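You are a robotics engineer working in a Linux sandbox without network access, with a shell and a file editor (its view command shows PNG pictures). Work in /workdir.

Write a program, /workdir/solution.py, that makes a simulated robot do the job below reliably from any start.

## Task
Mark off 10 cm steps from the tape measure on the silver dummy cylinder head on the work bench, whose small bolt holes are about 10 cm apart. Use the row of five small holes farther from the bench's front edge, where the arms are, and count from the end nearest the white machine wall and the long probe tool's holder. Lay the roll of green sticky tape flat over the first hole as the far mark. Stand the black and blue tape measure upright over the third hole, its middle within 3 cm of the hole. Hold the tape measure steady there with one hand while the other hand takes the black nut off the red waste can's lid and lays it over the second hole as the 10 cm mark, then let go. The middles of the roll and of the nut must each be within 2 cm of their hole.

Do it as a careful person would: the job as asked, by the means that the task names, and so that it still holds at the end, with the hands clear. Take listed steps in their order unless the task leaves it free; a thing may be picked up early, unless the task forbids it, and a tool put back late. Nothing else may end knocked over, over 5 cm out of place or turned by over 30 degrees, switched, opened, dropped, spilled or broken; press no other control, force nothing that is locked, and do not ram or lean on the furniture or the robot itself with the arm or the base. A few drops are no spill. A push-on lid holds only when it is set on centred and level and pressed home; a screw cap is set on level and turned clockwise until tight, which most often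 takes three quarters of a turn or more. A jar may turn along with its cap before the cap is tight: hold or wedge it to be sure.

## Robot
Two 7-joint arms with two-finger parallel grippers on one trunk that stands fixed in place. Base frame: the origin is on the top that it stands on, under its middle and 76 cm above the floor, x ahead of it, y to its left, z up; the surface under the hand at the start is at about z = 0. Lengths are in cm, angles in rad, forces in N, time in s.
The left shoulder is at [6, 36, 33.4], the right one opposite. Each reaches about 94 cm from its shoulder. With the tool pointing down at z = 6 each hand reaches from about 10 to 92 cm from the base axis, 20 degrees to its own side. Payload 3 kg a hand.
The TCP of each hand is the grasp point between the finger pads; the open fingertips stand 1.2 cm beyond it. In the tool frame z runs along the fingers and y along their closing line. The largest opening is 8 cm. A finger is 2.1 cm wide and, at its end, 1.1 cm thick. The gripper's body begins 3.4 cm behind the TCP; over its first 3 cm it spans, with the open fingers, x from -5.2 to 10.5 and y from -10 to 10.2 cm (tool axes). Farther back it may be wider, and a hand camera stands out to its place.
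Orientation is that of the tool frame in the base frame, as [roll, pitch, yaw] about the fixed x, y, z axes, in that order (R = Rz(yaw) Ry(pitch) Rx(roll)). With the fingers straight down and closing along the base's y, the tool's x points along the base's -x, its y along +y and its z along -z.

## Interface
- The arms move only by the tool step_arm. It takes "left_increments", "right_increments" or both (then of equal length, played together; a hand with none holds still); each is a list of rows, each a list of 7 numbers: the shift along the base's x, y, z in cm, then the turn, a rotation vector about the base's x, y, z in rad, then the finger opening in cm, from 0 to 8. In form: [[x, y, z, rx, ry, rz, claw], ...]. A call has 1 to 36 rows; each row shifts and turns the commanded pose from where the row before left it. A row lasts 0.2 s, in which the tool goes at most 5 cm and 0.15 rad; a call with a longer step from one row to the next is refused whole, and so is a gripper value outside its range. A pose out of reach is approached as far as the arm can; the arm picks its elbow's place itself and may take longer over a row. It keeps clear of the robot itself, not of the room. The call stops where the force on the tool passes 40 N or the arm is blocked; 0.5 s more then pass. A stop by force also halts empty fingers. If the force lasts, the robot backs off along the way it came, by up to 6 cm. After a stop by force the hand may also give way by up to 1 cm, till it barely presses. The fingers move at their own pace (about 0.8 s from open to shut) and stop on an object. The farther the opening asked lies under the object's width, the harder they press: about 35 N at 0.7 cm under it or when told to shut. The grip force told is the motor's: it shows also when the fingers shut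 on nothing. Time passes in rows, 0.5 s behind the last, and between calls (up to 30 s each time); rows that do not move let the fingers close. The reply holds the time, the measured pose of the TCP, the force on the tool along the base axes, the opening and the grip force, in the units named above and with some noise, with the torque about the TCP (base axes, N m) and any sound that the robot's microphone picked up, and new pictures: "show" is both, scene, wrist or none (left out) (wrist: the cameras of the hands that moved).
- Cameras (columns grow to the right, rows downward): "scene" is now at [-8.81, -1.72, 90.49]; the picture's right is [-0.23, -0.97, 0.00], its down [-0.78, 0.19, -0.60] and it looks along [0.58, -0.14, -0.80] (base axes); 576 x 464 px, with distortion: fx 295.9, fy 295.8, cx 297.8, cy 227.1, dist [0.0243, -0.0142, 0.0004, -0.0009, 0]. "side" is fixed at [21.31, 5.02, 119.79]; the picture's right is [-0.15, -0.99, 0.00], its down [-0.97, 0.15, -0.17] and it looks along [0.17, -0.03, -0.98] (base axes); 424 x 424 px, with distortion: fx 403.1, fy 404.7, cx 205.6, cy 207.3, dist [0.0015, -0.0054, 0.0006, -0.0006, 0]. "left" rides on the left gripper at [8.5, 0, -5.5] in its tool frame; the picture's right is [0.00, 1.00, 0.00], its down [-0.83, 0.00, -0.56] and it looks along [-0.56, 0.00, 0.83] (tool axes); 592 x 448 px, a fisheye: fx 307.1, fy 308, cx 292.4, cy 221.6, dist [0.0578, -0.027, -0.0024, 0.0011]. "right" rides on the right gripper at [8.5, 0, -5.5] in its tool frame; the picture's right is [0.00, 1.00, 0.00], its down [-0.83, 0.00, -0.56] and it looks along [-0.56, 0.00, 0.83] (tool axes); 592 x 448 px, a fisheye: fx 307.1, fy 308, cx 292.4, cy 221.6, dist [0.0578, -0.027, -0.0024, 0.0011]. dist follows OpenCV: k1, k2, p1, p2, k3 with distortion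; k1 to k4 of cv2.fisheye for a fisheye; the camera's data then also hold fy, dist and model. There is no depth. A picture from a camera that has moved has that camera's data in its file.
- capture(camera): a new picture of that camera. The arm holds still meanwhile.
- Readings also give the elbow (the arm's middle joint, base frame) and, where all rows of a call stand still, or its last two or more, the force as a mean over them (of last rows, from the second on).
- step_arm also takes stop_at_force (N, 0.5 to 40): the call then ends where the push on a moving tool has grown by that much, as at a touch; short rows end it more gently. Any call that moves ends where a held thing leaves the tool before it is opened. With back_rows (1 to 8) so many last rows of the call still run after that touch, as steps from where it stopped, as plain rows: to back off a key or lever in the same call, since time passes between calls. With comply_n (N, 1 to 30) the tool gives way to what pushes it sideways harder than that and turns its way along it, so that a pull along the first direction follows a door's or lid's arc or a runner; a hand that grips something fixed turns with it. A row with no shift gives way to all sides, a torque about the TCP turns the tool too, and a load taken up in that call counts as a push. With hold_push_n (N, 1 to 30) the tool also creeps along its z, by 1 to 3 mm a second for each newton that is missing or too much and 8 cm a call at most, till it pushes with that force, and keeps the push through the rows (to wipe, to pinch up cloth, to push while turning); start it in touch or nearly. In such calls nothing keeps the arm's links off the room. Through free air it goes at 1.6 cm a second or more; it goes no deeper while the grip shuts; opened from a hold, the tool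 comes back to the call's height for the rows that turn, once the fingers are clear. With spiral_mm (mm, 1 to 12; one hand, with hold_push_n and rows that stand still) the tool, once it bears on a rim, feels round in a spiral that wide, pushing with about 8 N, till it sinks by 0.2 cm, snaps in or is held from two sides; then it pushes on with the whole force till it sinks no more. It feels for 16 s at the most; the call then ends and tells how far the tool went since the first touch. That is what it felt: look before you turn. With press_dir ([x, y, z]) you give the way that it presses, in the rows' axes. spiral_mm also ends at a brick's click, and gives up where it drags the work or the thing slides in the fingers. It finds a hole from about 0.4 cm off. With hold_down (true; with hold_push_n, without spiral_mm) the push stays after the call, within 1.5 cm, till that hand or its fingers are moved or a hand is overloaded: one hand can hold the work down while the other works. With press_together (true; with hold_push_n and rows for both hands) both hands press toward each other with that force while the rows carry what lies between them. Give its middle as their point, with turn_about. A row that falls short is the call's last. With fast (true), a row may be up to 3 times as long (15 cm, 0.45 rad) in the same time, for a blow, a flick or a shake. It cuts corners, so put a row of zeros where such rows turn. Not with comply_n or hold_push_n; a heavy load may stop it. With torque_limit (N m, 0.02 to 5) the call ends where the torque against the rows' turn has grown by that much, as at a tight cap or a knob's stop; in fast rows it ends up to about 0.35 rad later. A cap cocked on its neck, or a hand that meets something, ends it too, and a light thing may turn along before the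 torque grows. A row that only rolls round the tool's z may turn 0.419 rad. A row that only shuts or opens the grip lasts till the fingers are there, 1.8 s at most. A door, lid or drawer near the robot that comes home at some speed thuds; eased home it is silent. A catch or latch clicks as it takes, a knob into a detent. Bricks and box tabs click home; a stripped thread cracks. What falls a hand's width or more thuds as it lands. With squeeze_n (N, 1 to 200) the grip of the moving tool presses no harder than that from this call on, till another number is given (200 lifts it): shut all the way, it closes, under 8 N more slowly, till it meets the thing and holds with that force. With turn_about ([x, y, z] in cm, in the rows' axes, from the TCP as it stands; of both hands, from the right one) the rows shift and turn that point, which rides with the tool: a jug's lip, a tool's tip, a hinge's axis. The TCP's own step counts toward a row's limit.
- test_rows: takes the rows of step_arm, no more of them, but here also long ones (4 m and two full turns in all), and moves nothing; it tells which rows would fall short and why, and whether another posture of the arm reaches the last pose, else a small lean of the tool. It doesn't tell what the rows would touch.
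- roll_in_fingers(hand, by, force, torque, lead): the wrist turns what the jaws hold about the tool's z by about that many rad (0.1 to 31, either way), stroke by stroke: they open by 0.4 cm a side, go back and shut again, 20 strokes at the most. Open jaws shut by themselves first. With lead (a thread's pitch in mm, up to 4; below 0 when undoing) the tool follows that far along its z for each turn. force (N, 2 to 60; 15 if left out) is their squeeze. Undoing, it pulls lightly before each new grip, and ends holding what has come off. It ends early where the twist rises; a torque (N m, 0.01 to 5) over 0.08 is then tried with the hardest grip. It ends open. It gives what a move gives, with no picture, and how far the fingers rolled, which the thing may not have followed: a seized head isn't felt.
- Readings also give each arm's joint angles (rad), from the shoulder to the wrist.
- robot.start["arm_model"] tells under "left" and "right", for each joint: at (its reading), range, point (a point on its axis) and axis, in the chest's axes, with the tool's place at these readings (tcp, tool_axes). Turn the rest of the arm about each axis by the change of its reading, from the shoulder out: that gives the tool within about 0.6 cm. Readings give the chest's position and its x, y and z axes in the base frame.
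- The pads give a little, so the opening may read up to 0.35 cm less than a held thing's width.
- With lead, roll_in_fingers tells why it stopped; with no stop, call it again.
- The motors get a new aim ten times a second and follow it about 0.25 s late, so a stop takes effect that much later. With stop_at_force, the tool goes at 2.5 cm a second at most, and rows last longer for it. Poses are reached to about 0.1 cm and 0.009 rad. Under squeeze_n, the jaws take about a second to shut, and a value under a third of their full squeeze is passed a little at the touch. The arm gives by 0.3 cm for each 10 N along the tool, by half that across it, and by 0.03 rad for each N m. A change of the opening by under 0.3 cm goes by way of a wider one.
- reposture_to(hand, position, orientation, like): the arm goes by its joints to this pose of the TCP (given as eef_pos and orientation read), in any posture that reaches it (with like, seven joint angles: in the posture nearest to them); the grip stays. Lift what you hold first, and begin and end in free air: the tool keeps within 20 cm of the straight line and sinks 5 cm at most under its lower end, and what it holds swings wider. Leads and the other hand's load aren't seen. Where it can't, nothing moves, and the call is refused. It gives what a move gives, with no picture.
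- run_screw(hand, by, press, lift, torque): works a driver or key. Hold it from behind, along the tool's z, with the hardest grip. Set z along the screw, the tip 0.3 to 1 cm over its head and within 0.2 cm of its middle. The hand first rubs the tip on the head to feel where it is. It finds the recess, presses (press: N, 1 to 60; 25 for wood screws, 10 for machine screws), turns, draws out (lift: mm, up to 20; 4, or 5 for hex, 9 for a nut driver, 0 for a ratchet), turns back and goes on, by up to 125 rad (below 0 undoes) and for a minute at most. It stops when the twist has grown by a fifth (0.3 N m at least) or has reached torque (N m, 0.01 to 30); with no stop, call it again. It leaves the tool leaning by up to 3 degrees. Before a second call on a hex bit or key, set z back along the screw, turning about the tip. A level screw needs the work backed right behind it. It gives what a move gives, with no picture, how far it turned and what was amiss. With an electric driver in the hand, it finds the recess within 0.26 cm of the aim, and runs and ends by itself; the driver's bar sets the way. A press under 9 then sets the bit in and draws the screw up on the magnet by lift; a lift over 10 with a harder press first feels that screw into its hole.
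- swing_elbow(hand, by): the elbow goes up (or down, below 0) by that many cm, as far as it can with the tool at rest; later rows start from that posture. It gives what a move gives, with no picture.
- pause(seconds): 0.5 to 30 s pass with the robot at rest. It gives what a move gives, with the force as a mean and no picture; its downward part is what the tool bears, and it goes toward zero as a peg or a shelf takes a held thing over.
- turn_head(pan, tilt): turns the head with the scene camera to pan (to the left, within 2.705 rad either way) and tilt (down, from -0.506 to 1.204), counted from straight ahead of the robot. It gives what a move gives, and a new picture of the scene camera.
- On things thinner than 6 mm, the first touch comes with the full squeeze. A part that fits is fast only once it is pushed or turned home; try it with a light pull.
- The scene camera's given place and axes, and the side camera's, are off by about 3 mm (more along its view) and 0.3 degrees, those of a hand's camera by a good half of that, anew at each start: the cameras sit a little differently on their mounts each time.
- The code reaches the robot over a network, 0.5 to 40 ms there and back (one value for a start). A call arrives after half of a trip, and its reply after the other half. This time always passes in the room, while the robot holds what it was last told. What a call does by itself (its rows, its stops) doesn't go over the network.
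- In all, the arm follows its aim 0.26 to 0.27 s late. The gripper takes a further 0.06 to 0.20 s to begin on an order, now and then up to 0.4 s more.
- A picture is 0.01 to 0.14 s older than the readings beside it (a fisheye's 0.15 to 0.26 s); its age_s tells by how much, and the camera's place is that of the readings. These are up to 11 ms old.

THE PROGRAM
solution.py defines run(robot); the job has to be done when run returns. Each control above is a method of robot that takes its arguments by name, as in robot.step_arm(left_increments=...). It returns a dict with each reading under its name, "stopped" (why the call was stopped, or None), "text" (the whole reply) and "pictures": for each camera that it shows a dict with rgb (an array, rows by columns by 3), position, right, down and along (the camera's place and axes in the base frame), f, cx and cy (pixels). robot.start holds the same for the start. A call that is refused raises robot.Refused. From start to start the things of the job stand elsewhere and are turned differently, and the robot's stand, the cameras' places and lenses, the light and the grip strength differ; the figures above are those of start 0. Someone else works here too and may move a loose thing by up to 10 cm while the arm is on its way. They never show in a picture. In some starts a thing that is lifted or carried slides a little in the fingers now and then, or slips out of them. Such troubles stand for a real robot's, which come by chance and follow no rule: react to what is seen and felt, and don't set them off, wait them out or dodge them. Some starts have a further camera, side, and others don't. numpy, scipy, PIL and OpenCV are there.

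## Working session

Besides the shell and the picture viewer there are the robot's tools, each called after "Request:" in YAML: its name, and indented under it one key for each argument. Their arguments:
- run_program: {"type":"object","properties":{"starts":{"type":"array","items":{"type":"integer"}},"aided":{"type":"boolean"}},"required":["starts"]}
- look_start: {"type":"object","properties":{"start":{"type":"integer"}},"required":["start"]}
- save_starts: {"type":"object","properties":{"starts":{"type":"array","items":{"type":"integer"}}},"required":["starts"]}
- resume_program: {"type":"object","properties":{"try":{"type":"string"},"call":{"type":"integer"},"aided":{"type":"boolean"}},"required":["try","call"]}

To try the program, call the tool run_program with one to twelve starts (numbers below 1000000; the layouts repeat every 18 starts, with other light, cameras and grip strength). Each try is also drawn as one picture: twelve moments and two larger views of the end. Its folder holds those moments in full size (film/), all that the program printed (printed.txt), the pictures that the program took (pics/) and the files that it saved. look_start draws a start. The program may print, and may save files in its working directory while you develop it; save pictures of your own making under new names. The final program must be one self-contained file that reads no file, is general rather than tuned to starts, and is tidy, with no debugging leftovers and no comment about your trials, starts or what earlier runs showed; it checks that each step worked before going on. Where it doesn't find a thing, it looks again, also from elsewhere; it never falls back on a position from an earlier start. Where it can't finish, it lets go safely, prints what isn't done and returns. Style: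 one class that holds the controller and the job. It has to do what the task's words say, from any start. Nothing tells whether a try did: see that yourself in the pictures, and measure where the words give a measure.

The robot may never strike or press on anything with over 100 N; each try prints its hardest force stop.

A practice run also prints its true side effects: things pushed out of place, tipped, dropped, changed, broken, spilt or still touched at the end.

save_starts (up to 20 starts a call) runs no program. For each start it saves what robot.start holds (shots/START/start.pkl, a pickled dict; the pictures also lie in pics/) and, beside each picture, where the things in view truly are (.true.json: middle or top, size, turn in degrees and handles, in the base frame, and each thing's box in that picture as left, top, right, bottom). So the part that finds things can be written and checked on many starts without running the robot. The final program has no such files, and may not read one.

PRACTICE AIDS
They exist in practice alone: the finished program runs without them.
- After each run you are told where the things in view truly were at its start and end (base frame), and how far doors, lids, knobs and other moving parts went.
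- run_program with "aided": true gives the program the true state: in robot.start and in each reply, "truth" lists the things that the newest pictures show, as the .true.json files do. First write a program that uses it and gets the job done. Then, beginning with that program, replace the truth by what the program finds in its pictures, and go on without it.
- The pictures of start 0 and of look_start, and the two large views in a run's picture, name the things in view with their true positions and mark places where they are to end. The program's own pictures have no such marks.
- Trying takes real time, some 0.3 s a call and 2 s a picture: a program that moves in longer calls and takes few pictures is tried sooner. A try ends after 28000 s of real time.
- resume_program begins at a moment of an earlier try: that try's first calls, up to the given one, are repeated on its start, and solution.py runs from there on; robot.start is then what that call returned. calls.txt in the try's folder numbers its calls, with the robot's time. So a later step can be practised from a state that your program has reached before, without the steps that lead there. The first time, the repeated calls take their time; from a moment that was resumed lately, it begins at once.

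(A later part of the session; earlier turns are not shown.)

```bash
cd /workdir && ls && cat mk.sh res.sh && wc -l src/*.py src_v6/*.py && diff -r src src_v6
```

```text
base.py
cam.py
dbg.py
ends.py
fallen.py
final_v6.py
kin.py
land.py
log.txt
m1.txt
m2.txt
mk.sh
mock.py
mont.py
nutmap.py
pick.py
pics
prof.py
res.sh
runs
shots
snaps.py
solution.py
src
src_v1
src_v2
src_v3
src_v4
src_v5
src_v6
start0
t1.py
t10.py
t11.py
t12.py
t13.py
t14.py
t15.py
t16.py
t17.py
t18.py
t19.py
t2.py
t20.py
t21.py
t22.py
t23.py
t24.py
t25.py
t26.py
t27.py
t28.py
t29.py
t3.py
t30.py
t31.py
t4.py
t5.py
t6.py
t7.py
t8.py
t9.py
tab.py
v
vis.py
#!/bin/bash
# mk.sh dev|final|<extra file>
cd /workdir
core="src/a_head.py src/b_look.py src/b_models.py src/c_robot.py src/d_find.py src/e_job.py"
case $1 in
 dev) cat $core src/z_dev.py > solution.py;;
 final) cat $core src/f_run.py | grep -v "self.fits = " > solution.py;;
 *) cat $core src/z_dev.py src/$1.py > solution.py;;
esac
python3 -c "import ast;ast.parse(open('solution.py').read())"
#!/bin/bash
# res.sh <run dir> <call> [extra]  -> solution.py that resumes with the saved state
cd /workdir; ./mk.sh ${3:-dev}
python3 -c "
import base64;n=$2;print('RESUME=(%d,%r)'%(n,base64.b64encode(open('$1/state%03d.pkl'%n,'rb').read()).decode()))" >> solution.py
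   198 src/a_head.py
   157 src/b_look.py
   129 src/b_models.py
   353 src/c_robot.py
   135 src/d_find.py
   310 src/e_job.py
     4 src/f_run.py
    63 src/z_aided.py
    65 src/z_dev.py
    49 src/z_drop.py
    10 src/z_exp.py
    24 src/z_fumble.py
    14 src/z_probe.py
     2 src/z_twist.py
   198 src_v6/a_head.py
   157 src_v6/b_look.py
   118 src_v6/b_models.py
   343 src_v6/c_robot.py
   135 src_v6/d_find.py
   308 src_v6/e_job.py
     4 src_v6/f_run.py
    63 src_v6/z_aided.py
    65 src_v6/z_dev.py
    49 src_v6/z_drop.py
    10 src_v6/z_exp.py
    24 src_v6/z_fumble.py
    14 src_v6/z_probe.py
     2 src_v6/z_twist.py
  3003 total
diff -r src/b_models.py src_v6/b_models.py
63,64c63,64
< def lines_along(directions, width, play, cost=0.0, offsets=(0.0, 0.0)):
<     """Lines on which the fingers may close, in a thing's axes, each in both senses.
---
> def round_lines(count, first, width, play):
>     return np.c_[ring(1.0, count, first=first), np.tile((0.0, width, play, 0.0), (count, 1))]
66,70d65
<     Each has the thing's width, how far the pads may sit to its side, a cost, and how far along it
<     the TCP stands from the thing's middle before and after the fingers close.
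<     """
<     directions = np.vstack([directions, np.negative(directions)])
<     return np.c_[directions, np.tile((width, play, cost, *offsets), (len(directions), 1))]
72,80c67,70
< 
< def fan(count, first=0.0):
<     """Level directions that share out half a turn."""
<     return np.c_[ring(1.0, 2 * count, first=first)[:count], np.zeros(count)]
< 
< 
< # How each mark is handled. Where there is no room to span the roll, one finger goes into its hole.
< # Twists and slants turn the fingers off a line. A side is one that may be up when the thing is set
< # down, with a cost, and tip is how far off level it may then come down and still settle.
---
> # How each mark is handled. A line is one along which the fingers may close, in the thing's axes,
> # with its width there, how far the pads may sit off its middle, and a cost. Twists and slants turn
> # the fingers off that line. A side is one that may be up when the thing is set down, with a cost,
> # and tip is how far off level it may then come down and still settle.
83,87c73,76
<     ROLL: Grip(np.vstack([lines_along(fan(18), 6.1, 0.6), lines_along(fan(12), 1.35, 0, 4, (4.6, 2.4)),
<                           lines_along(fan(12), 1.35, 0, 4, (-4.6, -2.4))]),
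<                opening=8.0, leans=range(-45, 46, 5), twists=[0], slants=[0], sides=EITHER_SIDE, tip=40),
<     TAPE: Grip(np.vstack([lines_along(LEFT, 3.2, 1.8), lines_along(AHEAD, 7.0, 0.4, 2),
<                           lines_along(UP, 6.6, 0.6, 2)]),
---
>     ROLL: Grip(round_lines(36, 0, 6.1, 0.6), opening=8.0, leans=range(-45, 46, 5), twists=[0],
>                slants=[0], sides=EITHER_SIDE, tip=40),
>     TAPE: Grip(np.array([(0, 1, 0, 3.2, 1.8, 0), (0, -1, 0, 3.2, 1.8, 0), (1, 0, 0, 7.0, 0.4, 2),
>                          (-1, 0, 0, 7.0, 0.4, 2), (0, 0, 1, 6.6, 0.6, 2), (0, 0, -1, 6.6, 0.6, 2)]),
90c79
<     NUT: Grip(lines_along(fan(3, 30), 1.55, 0.35), opening=3.0, leans=range(-44, 37, 8),
---
>     NUT: Grip(round_lines(6, 30, 1.55, 0.35), opening=3.0, leans=range(-44, 37, 8),
106,107c95,96
<     (x, y, z), axes = (place.middle - pose[:3]) @ tool, tool.T @ place.axes
<     line = lines[np.argmax(lines[:, :3] @ axes[1] - abs(y + lines[:, 6]))]
---
>     axes = tool.T @ place.axes
>     line = lines[np.argmax(lines[:, :3] @ axes[1])]
109c98
<     return Load(thing, Place(np.array([x, -line[7], z]), squaring @ axes), line[3])
---
>     return Load(thing, Place((place.middle - pose[:3]) @ tool * (1, 0, 1), squaring @ axes), line[3])
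diff -r src/c_robot.py src_v6/c_robot.py
299,308d298
<     def back_off(self, hand):
<         """Creeps back along the fingers or straight up, whichever has more room, if either has any."""
<         start = self.aim[hand]
<         ways = np.array([[backed(start, length), shifted(start, length * UP)] for length in (3, 6)])
<         body = self.hand_balls(hand, tips=False)
<         gaps = self.sweep(hand, ways.swapaxes(0, 1), self.joints(hand), body, self.other_arm(hand))[0]
<         gaps = np.minimum(gaps, 1.0)
<         if gaps.max() > 0:
<             self.feel(hand, ways[1, gaps.argmax()], pace=0.5, force=8.0)
< 
diff -r src/e_job.py src_v6/e_job.py
16c16
<         (x, y, z), (play, costs, offset) = directions[line].T, lines[line, 4:7].T
---
>         (x, y, z), (play, costs) = directions[line].T, lines[line, 4:].T
22c22
<         poses = shifted(poses, np.einsum("pij,pj->pi", tools, np.c_[share * play, offset, -back]))
---
>         poses = shifted(poses, (share * play)[:, None] * tools[..., 0] - back[:, None] * tools[..., 2])
31,33c31
<         enters = (share == 0) & (abs(tools[..., 2] @ place.axes[:, 2]) > 0.85)
<         costs[(rise > 1.6) | ((offset != 0) & ~enters)] = np.inf
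<         return Choices(costs, poses, backed(poses, HOVER), opening)
---
>         return Choices(np.where(rise < 1.6, costs, np.inf), poses, backed(poses, HOVER), opening)
270c268
<             self.back_off(hand)
---
>             self.feel(hand, backed(self.aim[hand], 6), pace=0.5, force=8.0)
```

```bash
cd /workdir && cat src/a_head.py src_v6/b_models.py
```

```text
"""Marks off 10 cm steps on the dummy cylinder head with the roll, the tape measure and the nut.

Lengths are in cm. A hand's pose is [x, y, z, yaw, lean, side], angles in degrees: with all three
at 0 the fingers point down and the hand's camera is on the robot's side; lean lowers the camera
and side tips the line on which the fingers close. A thing's place is its middle and its axes.
"""
from collections import namedtuple
from contextlib import suppress
from functools import reduce
from itertools import product

import cv2
import numpy as np
from scipy.spatial import ConvexHull
from scipy.spatial.distance import cdist
from scipy.spatial.transform import Rotation

HANDS = ("left", "right")
ROLL, TAPE, NUT = "roll", "tape measure", "nut"
HEAD, CAN, POT, SPONGE, BAR = "cylinder head", "waste can", "oil pot", "sponge", "setting bar"
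DARK, BROWN, GREEN, BLUE, RED, CASE = range(6)
# The marks in the order of the task: the hole of each, and how far from it its middle may end.
HOLE_OF = {ROLL: 0, TAPE: 2, NUT: 1}
TOLERANCE = {ROLL: 2.0, TAPE: 3.0, NUT: 2.0}
TRIES, MOST_FAILURES, MOST_LOOKS, MOST_STEPS = 6, 9, 16, 60
HOVER, LIFT = 9.0, 2.5
# The fingers' opening on the nut: the most on its flats, and one that just clears its corners.
NUT_FLATS, NUT_CLEAR = 1.69, 2.15

# The head: height of its plate, step of its holes, distance between its two rows, radii.
PLATE_Z, PITCH, ROW_GAP, BORE_R, HOLE_R = 11.4, 9.55, 9.5, 2.6, 0.63
# The waste can. Its lid is a dish with a flat floor.
CAN_R, LID_R, RIM_Z, DISH_Z, DISH_R, DISH_SLOPE = 8.3, 8.6, 28.9, 26.0, 2.5, 0.57
# Half sizes of the things along their own axes, z being up when they lie or stand as asked.
HALF = {ROLL: np.array([3.1, 3.1, 0.95]), TAPE: np.array([3.55, 1.6, 3.3]),
        NUT: np.array([0.92, 0.8, 0.4]), HEAD: np.array([0.0, 0.0, PLATE_Z]),
        CAN: np.array([CAN_R, CAN_R, 14.0]), POT: np.array([4.0, 4.0, 3.0]),
        SPONGE: np.array([5.0, 3.7, 1.6]), BAR: np.array([22.0, 2.0, 0.8])}

# What stands round the head, as boxes from its first hole: ahead (from, to), left (from, to), top.
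WALL_AHEAD, WALL_LEFT = 25.2, 7.7
FURNITURE = np.array([
    (-14.7, 5.0, -44.0, 2.2, PLATE_Z),            # the head
    (-16.0, 6.3, -45.0, 4.0, 4.5),                # its base
    (5.0, 7.0, -6.6, 3.1, 12.7),                  # its clamps
    (-16.6, -14.7, -6.6, 3.1, 12.7),
    (5.0, 7.0, -39.0, -32.0, 12.7),
    (-16.6, -14.7, -39.0, -32.0, 12.7),
    (-20.5, -10.8, 5.9, 54.0, 14.0),              # the probe tool's holder
    (-18.3, -12.8, 7.7, 52.4, 23.2),              # the probe tool, with its hoses
    (-17.8, -11.8, 10.4, 27.0, 26.5),
    (-17.8, -11.8, 27.0, 47.5, 29.3),
    (WALL_AHEAD, 90.0, WALL_LEFT, 90.0, 54.5),    # the white machine wall
    (-21.5, 90.0, 55.5, 120.0, 200.0),            # the wall on the left
    (-20.0, 10.0, -66.0, -45.0, 16.0),            # the head bolts and the control box
    (-20.0, 90.0, -120.0, -66.0, 200.0),          # the fence
    (13.0, 28.0, -66.0, -36.5, 4.2),              # the bins
])

# The hand in its tool frame: boxes (low corner, high corner, rounding) and balls (x, y, z, radius).
TIP, PAD, THROAT = 1.2, 0.5, 3.3
CAMERA = np.array([8.5, 0.0, -5.5])
HAND_BOXES = (((-2.2, -10.2, -5.8), (2.2, 10.2, -3.4), 1.2),
              ((-2.2, -10.2, -12.0), (2.2, 10.2, -7.0), 2.2))
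HAND_FLANKS = [(x * back, y * side, z, 1.5) for x, y in ((3.7, 1.3), (3.7, 4.4), (3.3, 7.3), (1.9, 8.7))
               for back in (-1, 1) for side in (-1, 1) for z in (-5.4, -8.4)]
HAND_BALLS = ((8.8, -0.6, -6.2, 1.9), (8.8, 0.6, -6.2, 1.9), (6.2, 0, -7.5, 0.9), *HAND_FLANKS,
              (0, 0, -13.5, 4.6), (0, 0, -17, 4.6), (0, 0, -20.7, 4.8), (0, 0, -24.5, 4.6))
FINGER_TIP = ((-0.9, 0.0, -0.3), (0.9, 1.2, TIP), 0.1)
FINGER_ROOT = ((-1.1, 0.8, -3.4), (1.1, 2.7, -1.6), 0.2)
# The forearm's balls: distance from the wrist toward the elbow, distance to the side, radius.
FOREARM = np.array([(0, 0, 5.4), (0, 4, 5.4), (0, 8, 5.4), (5, 9, 4), (10, 8.5, 4), (15, 6.5, 4.5),
                    (20, 2.5, 6), (24, 0, 6.3), (28, 0, 6.3), (32, 0, 6.3), (37, 0, 6.3)])
ARM_MARGIN = 0.7
ROOMY = 2.5
# What each part of a pose changes by when some point of the hand moves by about 1 cm.
SWING = np.array([1, 1, 1, 4, 4, 4])
# Where each hand looks over the bench, its arm's postures there, and where it waits for the other.
REST = {"left": np.array([41.0, 16.0, 43.0, 0.0, -10.0, 0.0]),
        "right": np.array([41.0, -34.0, 42.0, 0.0, -10.0, 0.0])}
ELBOW_IN = {"left": (-0.5, -0.6, 0.77, 2.18, 0.43, 1.61, 0.11),
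            "right": (-0.17, -0.55, 0.15, 2.35, 0.06, 1.51, -0.05)}
ELBOW_OUT = {"left": (0.3, -0.4, 0.15, 2.2, 0.13, 1.5, 0.42),
             "right": (0.45, -0.57, -0.33, 2.34, -0.17, 1.52, 0.21)}
ASIDE = {"left": np.array([42.0, 27.0, 55.0, 0.0, -10.0, 0.0]),
         "right": np.array([42.0, -45.0, 52.0, 0.0, -10.0, 0.0])}
DOWN = np.diag([-1.0, 1.0, -1.0])
AHEAD, LEFT, UP = np.eye(3)

Place = namedtuple("Place", "middle axes")
Choices = namedtuple("Choices", "costs poses hovers opening")
Load = namedtuple("Load", "thing place width")
View = namedtuple("View", "position axes focal centre distortion maps")
Look = namedtuple("Look", "edges postures slack turn tip enough")
Grip = namedtuple("Grip", "lines opening leans twists slants sides tip")


class Trouble(Exception):
    """A step failed in a way that another try may mend."""


class GiveUp(Exception):
    """The job can't be finished."""


def spin(axis, angle):
    """The rotations about a unit axis by the angles, in rad."""
    cross = np.array([[0, -axis[2], axis[1]], [axis[2], 0, -axis[0]], [-axis[1], axis[0], 0]])
    angle = np.asarray(angle)[..., None, None]
    return np.eye(3) + np.sin(angle) * cross + (1 - np.cos(angle)) * (cross @ cross)


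def turned(yaw):
    return spin(UP, np.radians(yaw))


def heading_of(axes):
    return np.degrees(np.arctan2(axes[1, 0], axes[0, 0]))


def usable_yaw(hand, yaw):
    """The same direction, within the full turn that suits the hand's wrist."""
    middle = 60 if hand == "right" else -60
    return (yaw - middle + 180) % 360 + middle - 180


def tool_axes(pose):
    yaw, lean, side = np.moveaxis(np.radians(pose[..., 3:]), -1, 0)
    return spin(UP, yaw) @ spin(AHEAD, side) @ spin(LEFT, -lean) @ DOWN


def pose_of(position, axes):
    yaw, side, pitch = Rotation.from_matrix(axes @ DOWN).as_euler("ZXY", degrees=True)
    return np.array([*position, yaw, -pitch, side])


def shifted(pose, shift):
    return np.concatenate([pose[..., :3] + shift, pose[..., 3:]], axis=-1)


def backed(pose, distance):
    """The pose drawn back along the fingers."""
    return shifted(pose, -distance * tool_axes(pose)[..., 2])


def box_balls(low, high, radius):
    """Balls that line a box with rounded edges."""
    low, high = np.add(low, radius), np.subtract(high, radius)
    lines = [np.linspace(a, b, int(np.ceil((b - a) / 2.4)) + 1) for a, b in zip(low, high)]
    points = np.stack(np.meshgrid(*lines), -1).reshape(-1, 3)
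    return np.c_[points, np.full(len(points), radius)]


def finger_balls(box, opening):
    one = box_balls(*box) + (0, opening / 2, 0, 0)
    return np.vstack([one, one * (1, -1, 1, 1)])


def with_radii(points, radii):
    return np.concatenate([points, np.broadcast_to(radii[:, None], (*points.shape[:-1], 1))], -1)


def carried(balls, pose):
    """Balls of the tool frame in the base frame, for one pose or many."""
    points = balls[:, :3] @ tool_axes(pose).swapaxes(-1, -2) + pose[..., None, :3]
    return with_radii(points, balls[:, 3])


def outside(*excess):
    """Signed distance to a solid, from how far a point lies beyond each pair of its faces."""
    most = reduce(np.maximum, excess)
    return np.sqrt(sum(np.maximum(part, 0) ** 2 for part in excess)) + np.minimum(most, 0)


def apart(first, second):
    return float(np.linalg.norm(np.subtract(first[:2], second[:2])))


def combinations(*choices):
    return (column.ravel() for column in np.meshgrid(*choices))


def other_hand(hand):
    return HANDS[1 - HANDS.index(hand)]


def plain_ways(start, goal, sideways):
    """Ways of six poses: the straight one, and those that rise, cross and come down or in from a side."""
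    yield np.linspace(start, goal, 6)
    lowest = max(start[2], goal[2])
    for height in (lowest, lowest + 4, max(lowest + 8, 35)):
        first = shifted(start, (height - start[2]) * UP)
        gates = [(height - goal[2]) * UP, *(np.c_[ring(12.0, 8), np.ones(8)] if sideways else ())]
        for gate, turned_by in product(gates, ((0, 0), (0.33, 0.67), (1, 1))):
            way = np.array([start, *np.linspace(first, shifted(goal, gate), 4), goal])
            way[2:4, 2] = way[[1, 4], 2]
            way[2:4, 3:] = start[3:] + np.outer(turned_by, goal[3:] - start[3:])
            yield way


def tape_measure_edges():
    """A round-topped brown case with a blue disc on each face and a blue button."""
    case = np.vstack([ring(3.55, 20, (0.06, -0.3))[:11], [(-3.45, -3.37), (3.6, -3.37)]])
    band = np.delete(loop(case, 0.0, BROWN, (0, 0, 0)), [2, 3], 0)
    solid = np.vstack([slab(case, 1.41), slab(ring(2.62, 10, (-0.12, 0.12)), 1.85)])
    faces = np.vstack([outline(solid, CASE, step=1.5),
                       painted(ring(2.86, 20, (-0.12, 0.12)), (1.74, -1.74), BLUE),
                       patches(band[:, :3], band[:, 6:9], BROWN, band[:, 9] / 2)])
    button = painted(ring(1.0, 8), [3.62], BLUE, gain=2)
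    return np.vstack([placed(faces, spin(AHEAD, np.pi / 2)), placed(button, spin(LEFT, np.radians(40)))])


def head_edges():
    """Four bores between two rows of five small holes, from the first hole."""
    bores = [ring(BORE_R, 16, (-ROW_GAP / 2, -PITCH * (step + 0.5))) for step in range(4)]
    holes = [ring(HOLE_R, 6, (-row, -PITCH * step)) for row in (0, ROW_GAP) for step in range(5)]
    return np.vstack([painted(circle, [0.0], DARK) for circle in bores + holes])


def rests(yaws, *tips):
    """Axes turned to each yaw, after being tipped by each rotation vector, in degrees."""
    return [turned(yaw) @ Rotation.from_rotvec(tip, degrees=True).as_matrix()
            for tip in tips or [(0, 0, 0)] for yaw in yaws]


# How each thing looks: its edges, the postures in which it may rest, how far a first guess may be
# off in place, turn and tip, and the match that is enough to count as seen.
LOOKS = {
    ROLL: Look(np.vstack([prism(ring(3.11, 24), 0.9, GREEN),
                          painted(ring(2.12, 16), (0.9, -0.9), GREEN, -1)]),
               rests([0]) + rests(range(0, 180, 20), (90, 0, 0)),
               slack=0.6, turn=0.2, tip=0.3, enough=0.55),
    TAPE: Look(tape_measure_edges(),
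               rests(range(0, 360, 20), (0, 0, 0), (90, 0, 0), (-90, 0, 0)),
               slack=0.8, turn=0.2, tip=0.3, enough=0.5),
    NUT: Look(np.vstack([prism(ring(0.89, 6, first=30), 0.38, DARK, (0.6, -1, -0.6), pieces=4),
                         loop(ring(0.45, 6, first=30), 0.38, DARK, (1.3, 0, 0.5), pieces=3)]),
              rests((0, 20, 40)), slack=0.3, turn=0.3, tip=0, enough=0.5),
    HEAD: Look(head_edges(), rests(range(-12, 13, 4)), slack=1.0, turn=0.03, tip=0, enough=0.84),
    CAN: Look(np.vstack([prism(ring(CAN_R, 32), 14.0, RED, (0, -1, 0), uprights=8),
                         loop(ring(8.5, 32), 12.3, RED, (0, 0, -1)),
                         loop(ring(8.5, 32), 14.2, BROWN, (1, 0, 0))]),
              rests([0]), slack=1.2, turn=0, tip=0, enough=0.35),
    POT: Look(np.vstack([prism(ring(4.0, 24), 3.0, DARK),
                         placed(painted(ring(3.5, 24), [0.0], DARK, -3), np.eye(3), -2.8 * UP)]),
              rests([0]), slack=0.7, turn=0, tip=0, enough=0.33),
    SPONGE: Look(prism(rectangle(4.8, 3.5), 1.6, GREEN, pieces=6),
                 rests(range(0, 180, 20)), slack=0.8, turn=0.2, tip=0, enough=0.42),
    BAR: Look(painted(rectangle(22, 2), (0.8, -0.8), DARK, -1, pieces=24),
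              rests(range(78, 103, 3)), slack=0.9, turn=0.03, tip=0, enough=0.55),
}


def extent(thing, direction):
    """How far the thing reaches from its middle in a direction given in its own axes."""
    if thing == HEAD:
        return PLATE_Z
    return (direction @ LOOKS[thing].edges[:, :3].T).max(-1)


def round_lines(count, first, width, play):
    return np.c_[ring(1.0, count, first=first), np.tile((0.0, width, play, 0.0), (count, 1))]


# How each mark is handled. A line is one along which the fingers may close, in the thing's axes,
# with its width there, how far the pads may sit off its middle, and a cost. Twists and slants turn
# the fingers off that line. A side is one that may be up when the thing is set down, with a cost,
# and tip is how far off level it may then come down and still settle.
EITHER_SIDE = np.array([(0, 0, 1, 0), (0, 0, -1, 0)])
GRIPS = {
    ROLL: Grip(round_lines(36, 0, 6.1, 0.6), opening=8.0, leans=range(-45, 46, 5), twists=[0],
               slants=[0], sides=EITHER_SIDE, tip=40),
    TAPE: Grip(np.array([(0, 1, 0, 3.2, 1.8, 0), (0, -1, 0, 3.2, 1.8, 0), (1, 0, 0, 7.0, 0.4, 2),
                         (-1, 0, 0, 7.0, 0.4, 2), (0, 0, 1, 6.6, 0.6, 2), (0, 0, -1, 6.6, 0.6, 2)]),
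               opening=8.0, leans=range(-55, 56, 5), twists=[0], slants=(0, -8, 8, -16, 16),
               sides=np.array([(0, 0, 1, 0), (0, 1, 0, 6), (0, -1, 0, 6)]), tip=12),
    NUT: Grip(round_lines(6, 30, 1.55, 0.35), opening=3.0, leans=range(-44, 37, 8),
              twists=(0, -6, 6, -12, 12, -21, 21), slants=[0], sides=EITHER_SIDE, tip=16),
}


def landing_leans(thing, axes):
    """From a thing's axes in the tool frame: the lean that turns each side up, and its cost."""
    sides = GRIPS[thing].sides
    x, y, z = np.moveaxis(axes @ sides[:, :3].T, -2, 0)
    leans = np.degrees(np.arctan2(-x, -z))
    return leans, np.where((abs(y) < 0.6) & (abs(leans) < 50 + GRIPS[thing].tip), sides[:, 3], np.inf)


def load_of(thing, place, pose):
    """The load that the fingers make of a thing as they close and square it between them."""
    tool, lines = tool_axes(pose), GRIPS[thing].lines
    axes = tool.T @ place.axes
    line = lines[np.argmax(lines[:, :3] @ axes[1])]
    squaring = Rotation.from_rotvec(np.cross(axes @ line[:3], LEFT)).as_matrix()
    return Load(thing, Place((place.middle - pose[:3]) @ tool * (1, 0, 1), squaring @ axes), line[3])


def place_of(load, pose):
    tool = tool_axes(pose)
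    return Place(pose[:3] + tool @ load.place.middle, tool @ load.place.axes)


def has_moved(thing, before, now, leeway):
    """Tells whether a thing is shifted or turned so far that its grip has to be chosen anew."""
    lines = GRIPS[thing].lines[:, :3]
    agreement = (lines @ before.axes.T @ now.axes @ lines.T).max(1).min()
    return (np.linalg.norm(now.middle - before.middle) > leeway * min(0.6 * HALF[thing][0], 1.0)
            or agreement < np.cos(leeway * np.radians(12)))


def parting(load):
    """The opening that sets a load free."""
    return min(8.0, load.width + min(load.width, 3.0))
```

```bash
cd /workdir && cat src/c_robot.py
```

```text
class Marker:
    """The controller of both arms and the marking job."""

    def __init__(self, robot):
        self.robot = robot
        self.troubles = (Trouble, robot.Refused)
        self.state = dict(robot.start)
        self.arms = {hand: self.read_arm(robot.start, hand) for hand in HANDS}
        self.aim = {hand: self.measured(hand) for hand in HANDS}
        self.claw = {hand: 8.0 for hand in HANDS}
        self.shell = np.vstack([box_balls(*box) for box in HAND_BOXES] + [HAND_BALLS])
        self.head = None          # the first hole; x across the rows, y along them to the left
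        self.can = None
        self.seen = {}            # thing: its place when last seen
        self.clues = {}           # thing: the point where it was last known to be
        self.held = {}            # hand: its load, whose place is in the tool frame
        self.unlaid = set(HOLE_OF)
        self.steadying = False    # whether the right hand holds the tape measure steady
        self.inspected = False
        self.failures = 0         # steps that have failed since a thing was last gripped
        self.mover = "right"
        self.attempt = None       # the pose that the present step hangs on
        self.shunned = []         # poses that did not serve

    # ---- Moving ----

    def measured(self, hand):
        axes = Rotation.from_euler("xyz", self.state[hand + "_orientation"]).as_matrix()
        pose = pose_of(self.state[hand + "_eef_pos"], axes)
        pose[3] = usable_yaw(hand, pose[3])
        return pose

    def joints(self, hand):
        return np.array(self.state[hand + "_joint angles"], float)

    def opening(self, hand):
        return self.state[hand + "_gripper_width"]

    def rows(self, hand, poses):
        rows = []
        for before, after in zip([self.aim[hand], *poses], poses):
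            turn = Rotation.from_matrix(tool_axes(after) @ tool_axes(before).T).as_rotvec()
            rows.append(np.r_[after[:3] - before[:3], turn, self.claw[hand]].tolist())
        return rows

    def play(self, hand, poses, **options):
        """Takes the hand through the poses, one to a row. Tells why it was stopped, or None."""
        self.mover = hand
        for first in range(0, len(poses), 36):
            part = poses[first:first + 36]
            reply = self.robot.step_arm(**{hand + "_increments": self.rows(hand, part)}, **options)
            self.state.update(reply)
            self.aim[hand] = self.measured(hand) if reply["stopped"] else part[-1]
            self.check_load(hand)
            if reply["stopped"]:
                return reply["stopped"]
        return None

    def check_load(self, hand):
        if hand in self.held and self.opening(hand) < 0.5 * self.held[hand].width:
            thing = self.held.pop(hand).thing
            self.clues[thing], self.attempt = self.aim[hand][:3], None
            raise Trouble(f"the {thing} slipped out of the {hand} hand")

    def move(self, hand, *way, pace=3.5):
        """Goes smoothly through the poses, at most pace cm to a row, and comes to rest."""
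        poses, start = [], self.aim[hand]
        for goal in way:
            span = max(np.linalg.norm(goal[:3] - start[:3]) / pace,
                       np.linalg.norm(goal[3:] - start[3:]) / 6.0)
            if span > 1e-3:
                share = np.linspace(0, 1, int(1.5 * span) + 3)[1:]
                poses += [start + (goal - start) * s * s * (3 - 2 * s) for s in share]
            start = goal
        stopped = self.play(hand, poses + [start] * 2)
        if stopped:
            raise Trouble(f"the {hand} arm {stopped}")
        self.aim[hand] = np.r_[self.measured(hand)[:3], start[3:]]
        if np.linalg.norm(self.aim[hand] - start) > 0.8:
            self.aim[hand] = self.measured(hand)
            raise Trouble(f"the {hand} hand fell short of its goal")

    def feel(self, hand, goal, pace=0.12, force=3.0):
        """Creeps to the pose and stops at a touch. Tells whether there was one."""
        start = self.aim[hand]
        count = int(np.linalg.norm((goal - start) / SWING) / pace) + 1
        poses = [start + (goal - start) * s for s in np.linspace(0, 1, count + 1)[1:]]
        return self.play(hand, poses, stop_at_force=force) is not None

    def set_claw(self, hand, opening):
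        if opening != self.claw[hand]:
            self.claw[hand] = float(opening)
            self.play(hand, [self.aim[hand]] * 3)

    def travel(self, hand, goal):
        if abs(goal - self.aim[hand]).max() < 0.5:
            return
        way = self.route(hand, goal)
        if way is None:
            raise Trouble(f"the {hand} hand has no clear way")
        self.move(hand, *way)

    def rest(self, hand, posture):
        """Takes the open hand to its place over the bench and the arm into a posture."""
        self.travel(hand, REST[hand])
        self.set_claw(hand, 8.0)
        self.state.update(self.robot.reposture_to(
            hand=hand, position=self.state[hand + "_eef_pos"],
            orientation=self.state[hand + "_orientation"], like=list(posture)))
        self.aim[hand] = self.measured(hand)

    def free_hands(self):
        return [hand for hand in HANDS
                if hand not in self.held and not (self.steadying and hand == "right")]

    # ---- Keeping clear ----

    @staticmethod
    def read_arm(start, hand):
        model, chest = start["arm_model"][hand], np.array(start["chest axes"], float)
        axes = np.array(model["axis"]) @ chest
        return {"at": np.array(model["at"]), "range": np.array(model["range"]).T,
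                "points": np.array(model["point"]) @ chest + start["chest position"],
                "axes": axes / np.linalg.norm(axes, axis=1, keepdims=True),
                "tcp": np.array(model["tcp"]) @ chest + start["chest position"],
                "tool": (np.array(model["tool_axes"]) @ chest).T}

    def chain(self, hand, joints):
        """For each posture: the points and axes of the arm's joints, and the place of its tool."""
        arm, points, axes = self.arms[hand], [], []
        turn, shift = np.tile(np.eye(3), (len(joints), 1, 1)), 0.0
        for point, axis, angle in zip(arm["points"], arm["axes"], (joints - arm["at"]).T):
            points.append(turn @ point + shift)
            axes.append(turn @ axis)
            turn = turn @ spin(axis, angle)
            shift = points[-1] - turn @ point
        return np.stack(points, 1), np.stack(axes, 1), turn @ arm["tcp"] + shift, turn @ arm["tool"]

    def follow(self, hand, joints, poses):
        """The postures for nearby poses with the least joint motion, and which are in reach."""
        wanted, (low, high) = tool_axes(poses), self.arms[hand]["range"]
        for _ in range(3):
            points, axes, tcp, tool = self.chain(hand, joints)
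            error = np.c_[(poses[:, :3] - tcp) / 100, np.cross(tool, wanted, axis=1).sum(2) / 2]
            jacobian = np.concatenate([np.cross(axes, tcp[:, None] - points) / 100, axes], 2)
            square = jacobian.swapaxes(1, 2) @ jacobian + 1e-5 * np.eye(6)
            step = jacobian @ np.linalg.solve(square, error[..., None])
            joints = np.clip(joints + step[..., 0], low + 0.02, high - 0.02)
        return joints, np.abs(error).max(1) < 1e-3

    def joint_room(self, hand, joints):
        low, high = self.arms[hand]["range"]
        return np.minimum(joints - low, high - joints).min(1)

    def hand_balls(self, hand, opening=None, tips=True):
        """The hand and what it holds, in the tool frame."""
        opening = self.claw[hand] if opening is None else opening
        if hand in self.held and tips:
            opening = self.held[hand].width
        balls = [self.shell, finger_balls(FINGER_ROOT, opening)]
        if tips:
            balls.append(finger_balls(FINGER_TIP, opening))
            if hand in self.held:
                thing, (middle, axes), _ = self.held[hand]
                load = box_balls(-HALF[thing], HALF[thing], 0.3)
                balls.append(with_radii(load[:, :3] @ axes.T + middle, load[:, 3]))
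        return np.vstack(balls)

    def arm_balls(self, hand, joints):
        points, axes, tcp, tool = self.chain(hand, joints)
        wrist, elbow = points[:, 4:5], points[:, 3:4]
        along = axes[:, 4:5] * np.sign((axes[:, 4:5] * (elbow - wrist)).sum(2, keepdims=True))
        side = axes[:, 5:6] * (1 if hand == "right" else -1)
        middles = [wrist + FOREARM[:, :1] * along + FOREARM[:, 1:2] * side,
                   elbow + np.array([[-6], [0], [6]]) * axes[:, 3:4],
                   elbow + np.array([[0.25], [0.5]]) * (points[:, 1:2] - elbow),
                   (wrist + (tcp - 20.7 * tool[..., 2])[:, None]) / 2]
        radii = np.r_[FOREARM[:, 2], [6.3] * 5, 5.2] + ARM_MARGIN
        return with_radii(np.concatenate(middles, 1), radii)

    def other_arm(self, hand):
        other = other_hand(hand)
        return np.vstack([carried(self.hand_balls(other), self.aim[other]),
                          self.arm_balls(other, self.joints(other)[None])[0]])

    def dish(self, points):
        """Height of the lid's dish under the points."""
        radius = np.linalg.norm(points[..., :2] - self.can, axis=-1)
        return np.minimum(DISH_Z + DISH_SLOPE * np.maximum(radius - DISH_R, 0), RIM_Z)

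    def floor_under(self, points):
        """Height of the surface under the points."""
        floor = np.zeros(points.shape[:-1])
        for thing in {BAR, SPONGE} & set(self.seen):
            middle, axes = self.seen[thing]
            over = (abs((points - middle) @ axes) < HALF[thing])[..., :2].all(-1)
            floor = np.where(over, 2 * HALF[thing][2], floor)
        if self.head is not None:
            u, v, _ = np.moveaxis((points - self.head.middle) @ self.head.axes, -1, 0)
            near, far, right, left, top = FURNITURE[0]
            floor = np.where((near < u) & (u < far) & (right < v) & (v < left), top, floor)
        if self.can is not None:
            over_lid = np.linalg.norm(points[..., :2] - self.can, axis=-1) < LID_R
            floor = np.where(over_lid, self.dish(points), floor)
        return floor

    def fall_risk(self, points):
        """How hard a thing that fell from each point would land, and how hard to get at it would be."""
        floor = self.floor_under(points)
        fall = points[..., 2] - floor
        cramped = np.clip(5.5 - self.room_gaps(points + (5.5 - fall)[..., None] * UP), 0, 4)
        over_bores = (points - self.head.middle) @ self.head.axes[:, 0] < -1
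        return 0.03 * fall + 0.1 * cramped ** 2 + (floor == PLATE_Z) * (0.15 * fall + 1.6 * over_bores)

    def room_gaps(self, points, ignore=None):
        """The distance from each point to the bench and all on it but one thing."""
        x, y, z = np.moveaxis(points, -1, 0)
        gaps = [z]
        if self.head is not None:
            u, v, _ = np.moveaxis((points - self.head.middle) @ self.head.axes, -1, 0)
            gaps += [outside(np.maximum(near - u, u - far), np.maximum(right - v, v - left), z - top)
                     for near, far, right, left, top in FURNITURE]
        if self.can is not None:
            u, v = x - self.can[0], y - self.can[1]
            radius = np.hypot(u, v)
            gaps.append(outside(radius - LID_R - 0.2, z - self.dish(points)))
            ears = outside(abs(u) - 3.0, abs(v) - LID_R - 2.4, abs(z - 25.5) - 3.4)
            gaps.append(np.maximum(ears, LID_R - radius))
        for thing, (middle, axes) in self.seen.items():
            if thing != ignore:
                u, v, w = np.moveaxis(abs((points - middle) @ axes), -1, 0)
                a, b, c = HALF[thing]
                gaps.append(outside(np.hypot(u, v) - a, w - c) if thing in (ROLL, POT)
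                            else outside(u - a, v - b, w - c))
        return reduce(np.minimum, gaps)

    def clearance(self, balls, other, ignore=None):
        """For each set of balls, the least distance to the room and to the other arm."""
        points = balls[..., :3]
        gaps = self.room_gaps(points, ignore)
        if other is not None:
            between = (cdist(points.reshape(-1, 3), other[:, :3]) - other[:, 3]).min(1)
            gaps = np.minimum(gaps, between.reshape(gaps.shape))
        return (gaps - balls[..., 3]).min(-1)

    def sweep(self, hand, ways, joints, balls=None, other=None, ignore=None):
        """For each way: its least gap, how cramped it is in all, and the posture at its end."""
        least, cramp = np.full(len(ways), np.inf), np.zeros(len(ways))
        joints = np.broadcast_to(joints, (len(ways), 7))
        for start, goal in zip(ways.swapaxes(0, 1), ways.swapaxes(0, 1)[1:]):
            lengths = np.linalg.norm((goal - start) / SWING, axis=1)
            count = int(lengths.max() / 2.5) + 1
            for step in range(count + 1):
                poses = start + (goal - start) * step / count
                joints, reached = self.follow(hand, joints, poses)
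                gaps = np.where(reached, 1.0 + 20 * self.joint_room(hand, joints), -5.0)
                if balls is not None:
                    body = np.concatenate([carried(balls, poses), self.arm_balls(hand, joints)], 1)
                    gaps = np.minimum(gaps, self.clearance(body, other, ignore))
                least = np.minimum(least, gaps)
                cost = np.maximum(ROOMY - gaps, 0) ** 2
                if hand in self.held:
                    cost += self.fall_risk(poses[:, :3])
                cramp += cost * lengths / count * (1 if 0 < step < count else 0.5)
        return least, cramp, joints

    def in_reach(self, hand, way):
        """Asks the robot whether it can take the hand along the way."""
        reply = self.robot.test_rows(**{hand + "_increments": self.rows(hand, way)})
        return "every row is in reach" in reply["text"]

    def route(self, hand, goal, balls=None, then=()):
        """A short, low way to the goal with room to spare, or None."""
        def judged(ways):
            gaps, cramp, _ = self.sweep(hand, ways, joints, balls, other)
            length = np.linalg.norm(np.diff(ways, axis=1) / SWING, axis=2).sum(1)
            return cramp + 50 * np.maximum(1 - gaps, 0) + 0.05 * length, gaps, cramp

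        start = shifted(self.aim[hand], (hand in self.held) * LIFT * UP)
        joints, other = self.joints(hand), self.other_arm(hand)
        balls = self.hand_balls(hand) if balls is None else balls
        ways = np.array(list(plain_ways(start, goal, sideways=hand in self.held)))
        costs, gaps, cramp = judged(ways)
        best = costs.argmin()
        way, gap = ways[best], gaps[best]
        if cramp[best] > 3 or gap < 1.2:
            nudges = np.zeros((16, 6, 6))
            nudges[:, 1:5, :4] = np.eye(16).reshape(16, 4, 4) * (4, 4, 3, 12)
            bend = climb(lambda bends, _: -judged(way + bends.reshape(-1, 6, 6))[0],
                         nudges.reshape(16, -1), rounds=12, count=72)
            ways = np.array([way, way + bend.reshape(6, 6)])
            costs, gaps, _ = judged(ways)
            way, gap = ways[costs.argmin()], gaps[costs.argmin()]
        now = self.sweep(hand, np.array([[start, start]]), joints, balls, other)[0][0]
        if gap > min(0.3, now - 0.15) and self.in_reach(hand, [*way, *then]):
            return way
        return None

    def back_off(self, hand):
        """Creeps back along the fingers or straight up, whichever has more room, if either has any."""
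        start = self.aim[hand]
        ways = np.array([[backed(start, length), shifted(start, length * UP)] for length in (3, 6)])
        body = self.hand_balls(hand, tips=False)
        gaps = self.sweep(hand, ways.swapaxes(0, 1), self.joints(hand), body, self.other_arm(hand))[0]
        gaps = np.minimum(gaps, 1.0)
        if gaps.max() > 0:
            self.feel(hand, ways[1, gaps.argmax()], pace=0.5, force=8.0)

    def rate(self, hand, thing, choices, start, joints, other):
        """The best choice that leaves room for the arm: its cost, its index and a posture near it."""
        costs, poses, hovers, opening = choices
        costs = costs + 0.003 * abs(poses[:, 3] - start[3])
        for pose in self.shunned:
            costs = costs + 2.0 * (np.linalg.norm((poses - pose) / (3, 3, 3, 25, 15, 15), axis=1) < 1)
        body, tips = self.hand_balls(hand, opening, tips=False), finger_balls(FINGER_TIP, opening)
        best = (np.inf, None, None)
        for part in np.array_split(np.argsort(costs), len(costs) // 120 + 1):
            part = part[costs[part] < best[0] - 0.1]
            if not len(part):
                break
            tip_gaps = self.clearance(carried(tips, shifted(poses[part], 0.6 * UP)), other, thing)
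            gaps = self.clearance(carried(body, poses[part]), other, thing)
            least = costs[part] + 2 * np.maximum(0.6 - tip_gaps, 0)
            hopeful = (tip_gaps > 0.2) & (least + self.tightness(gaps) < best[0] - 0.1)
            part, least = part[hopeful], least[hopeful]
            if len(part):
                ways = np.stack(np.broadcast_arrays(start, hovers[part]), 1)
                reach, _, postures = self.sweep(hand, ways, joints)
                ways = np.stack([hovers[part], poses[part], backed(poses[part], HOVER)], 1)
                gaps, _, postures = self.sweep(hand, ways, postures, body, other, thing)
                rates = least + self.tightness(np.minimum(gaps, reach))
                if rates.min() < best[0]:
                    best = (rates.min(), part[rates.argmin()], postures[rates.argmin()])
        return best

    @staticmethod
    def tightness(gaps):
        costs = 1.5 * np.maximum(1 - gaps, 0) + 0.5 * np.maximum(ROOMY - gaps, 0)
        return np.where(gaps > 0.1, costs, np.inf)

    def choose(self, hand, thing, choices):
        """The best pose at the thing that the hand can get to, and the way to hover over it."""
        for _ in range(3):
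            _, index, _ = self.rate(hand, thing, choices, self.aim[hand], self.joints(hand),
                                    self.other_arm(hand))
            if index is None:
                break
            self.attempt = pose = choices.poses[index]
            way = self.route(hand, choices.hovers[index], self.hand_balls(hand, choices.opening), [pose])
            if way is not None:
                return pose, way
            self.shunned.append(pose)
        raise Trouble(f"the {hand} hand has no room at the {thing}")
```

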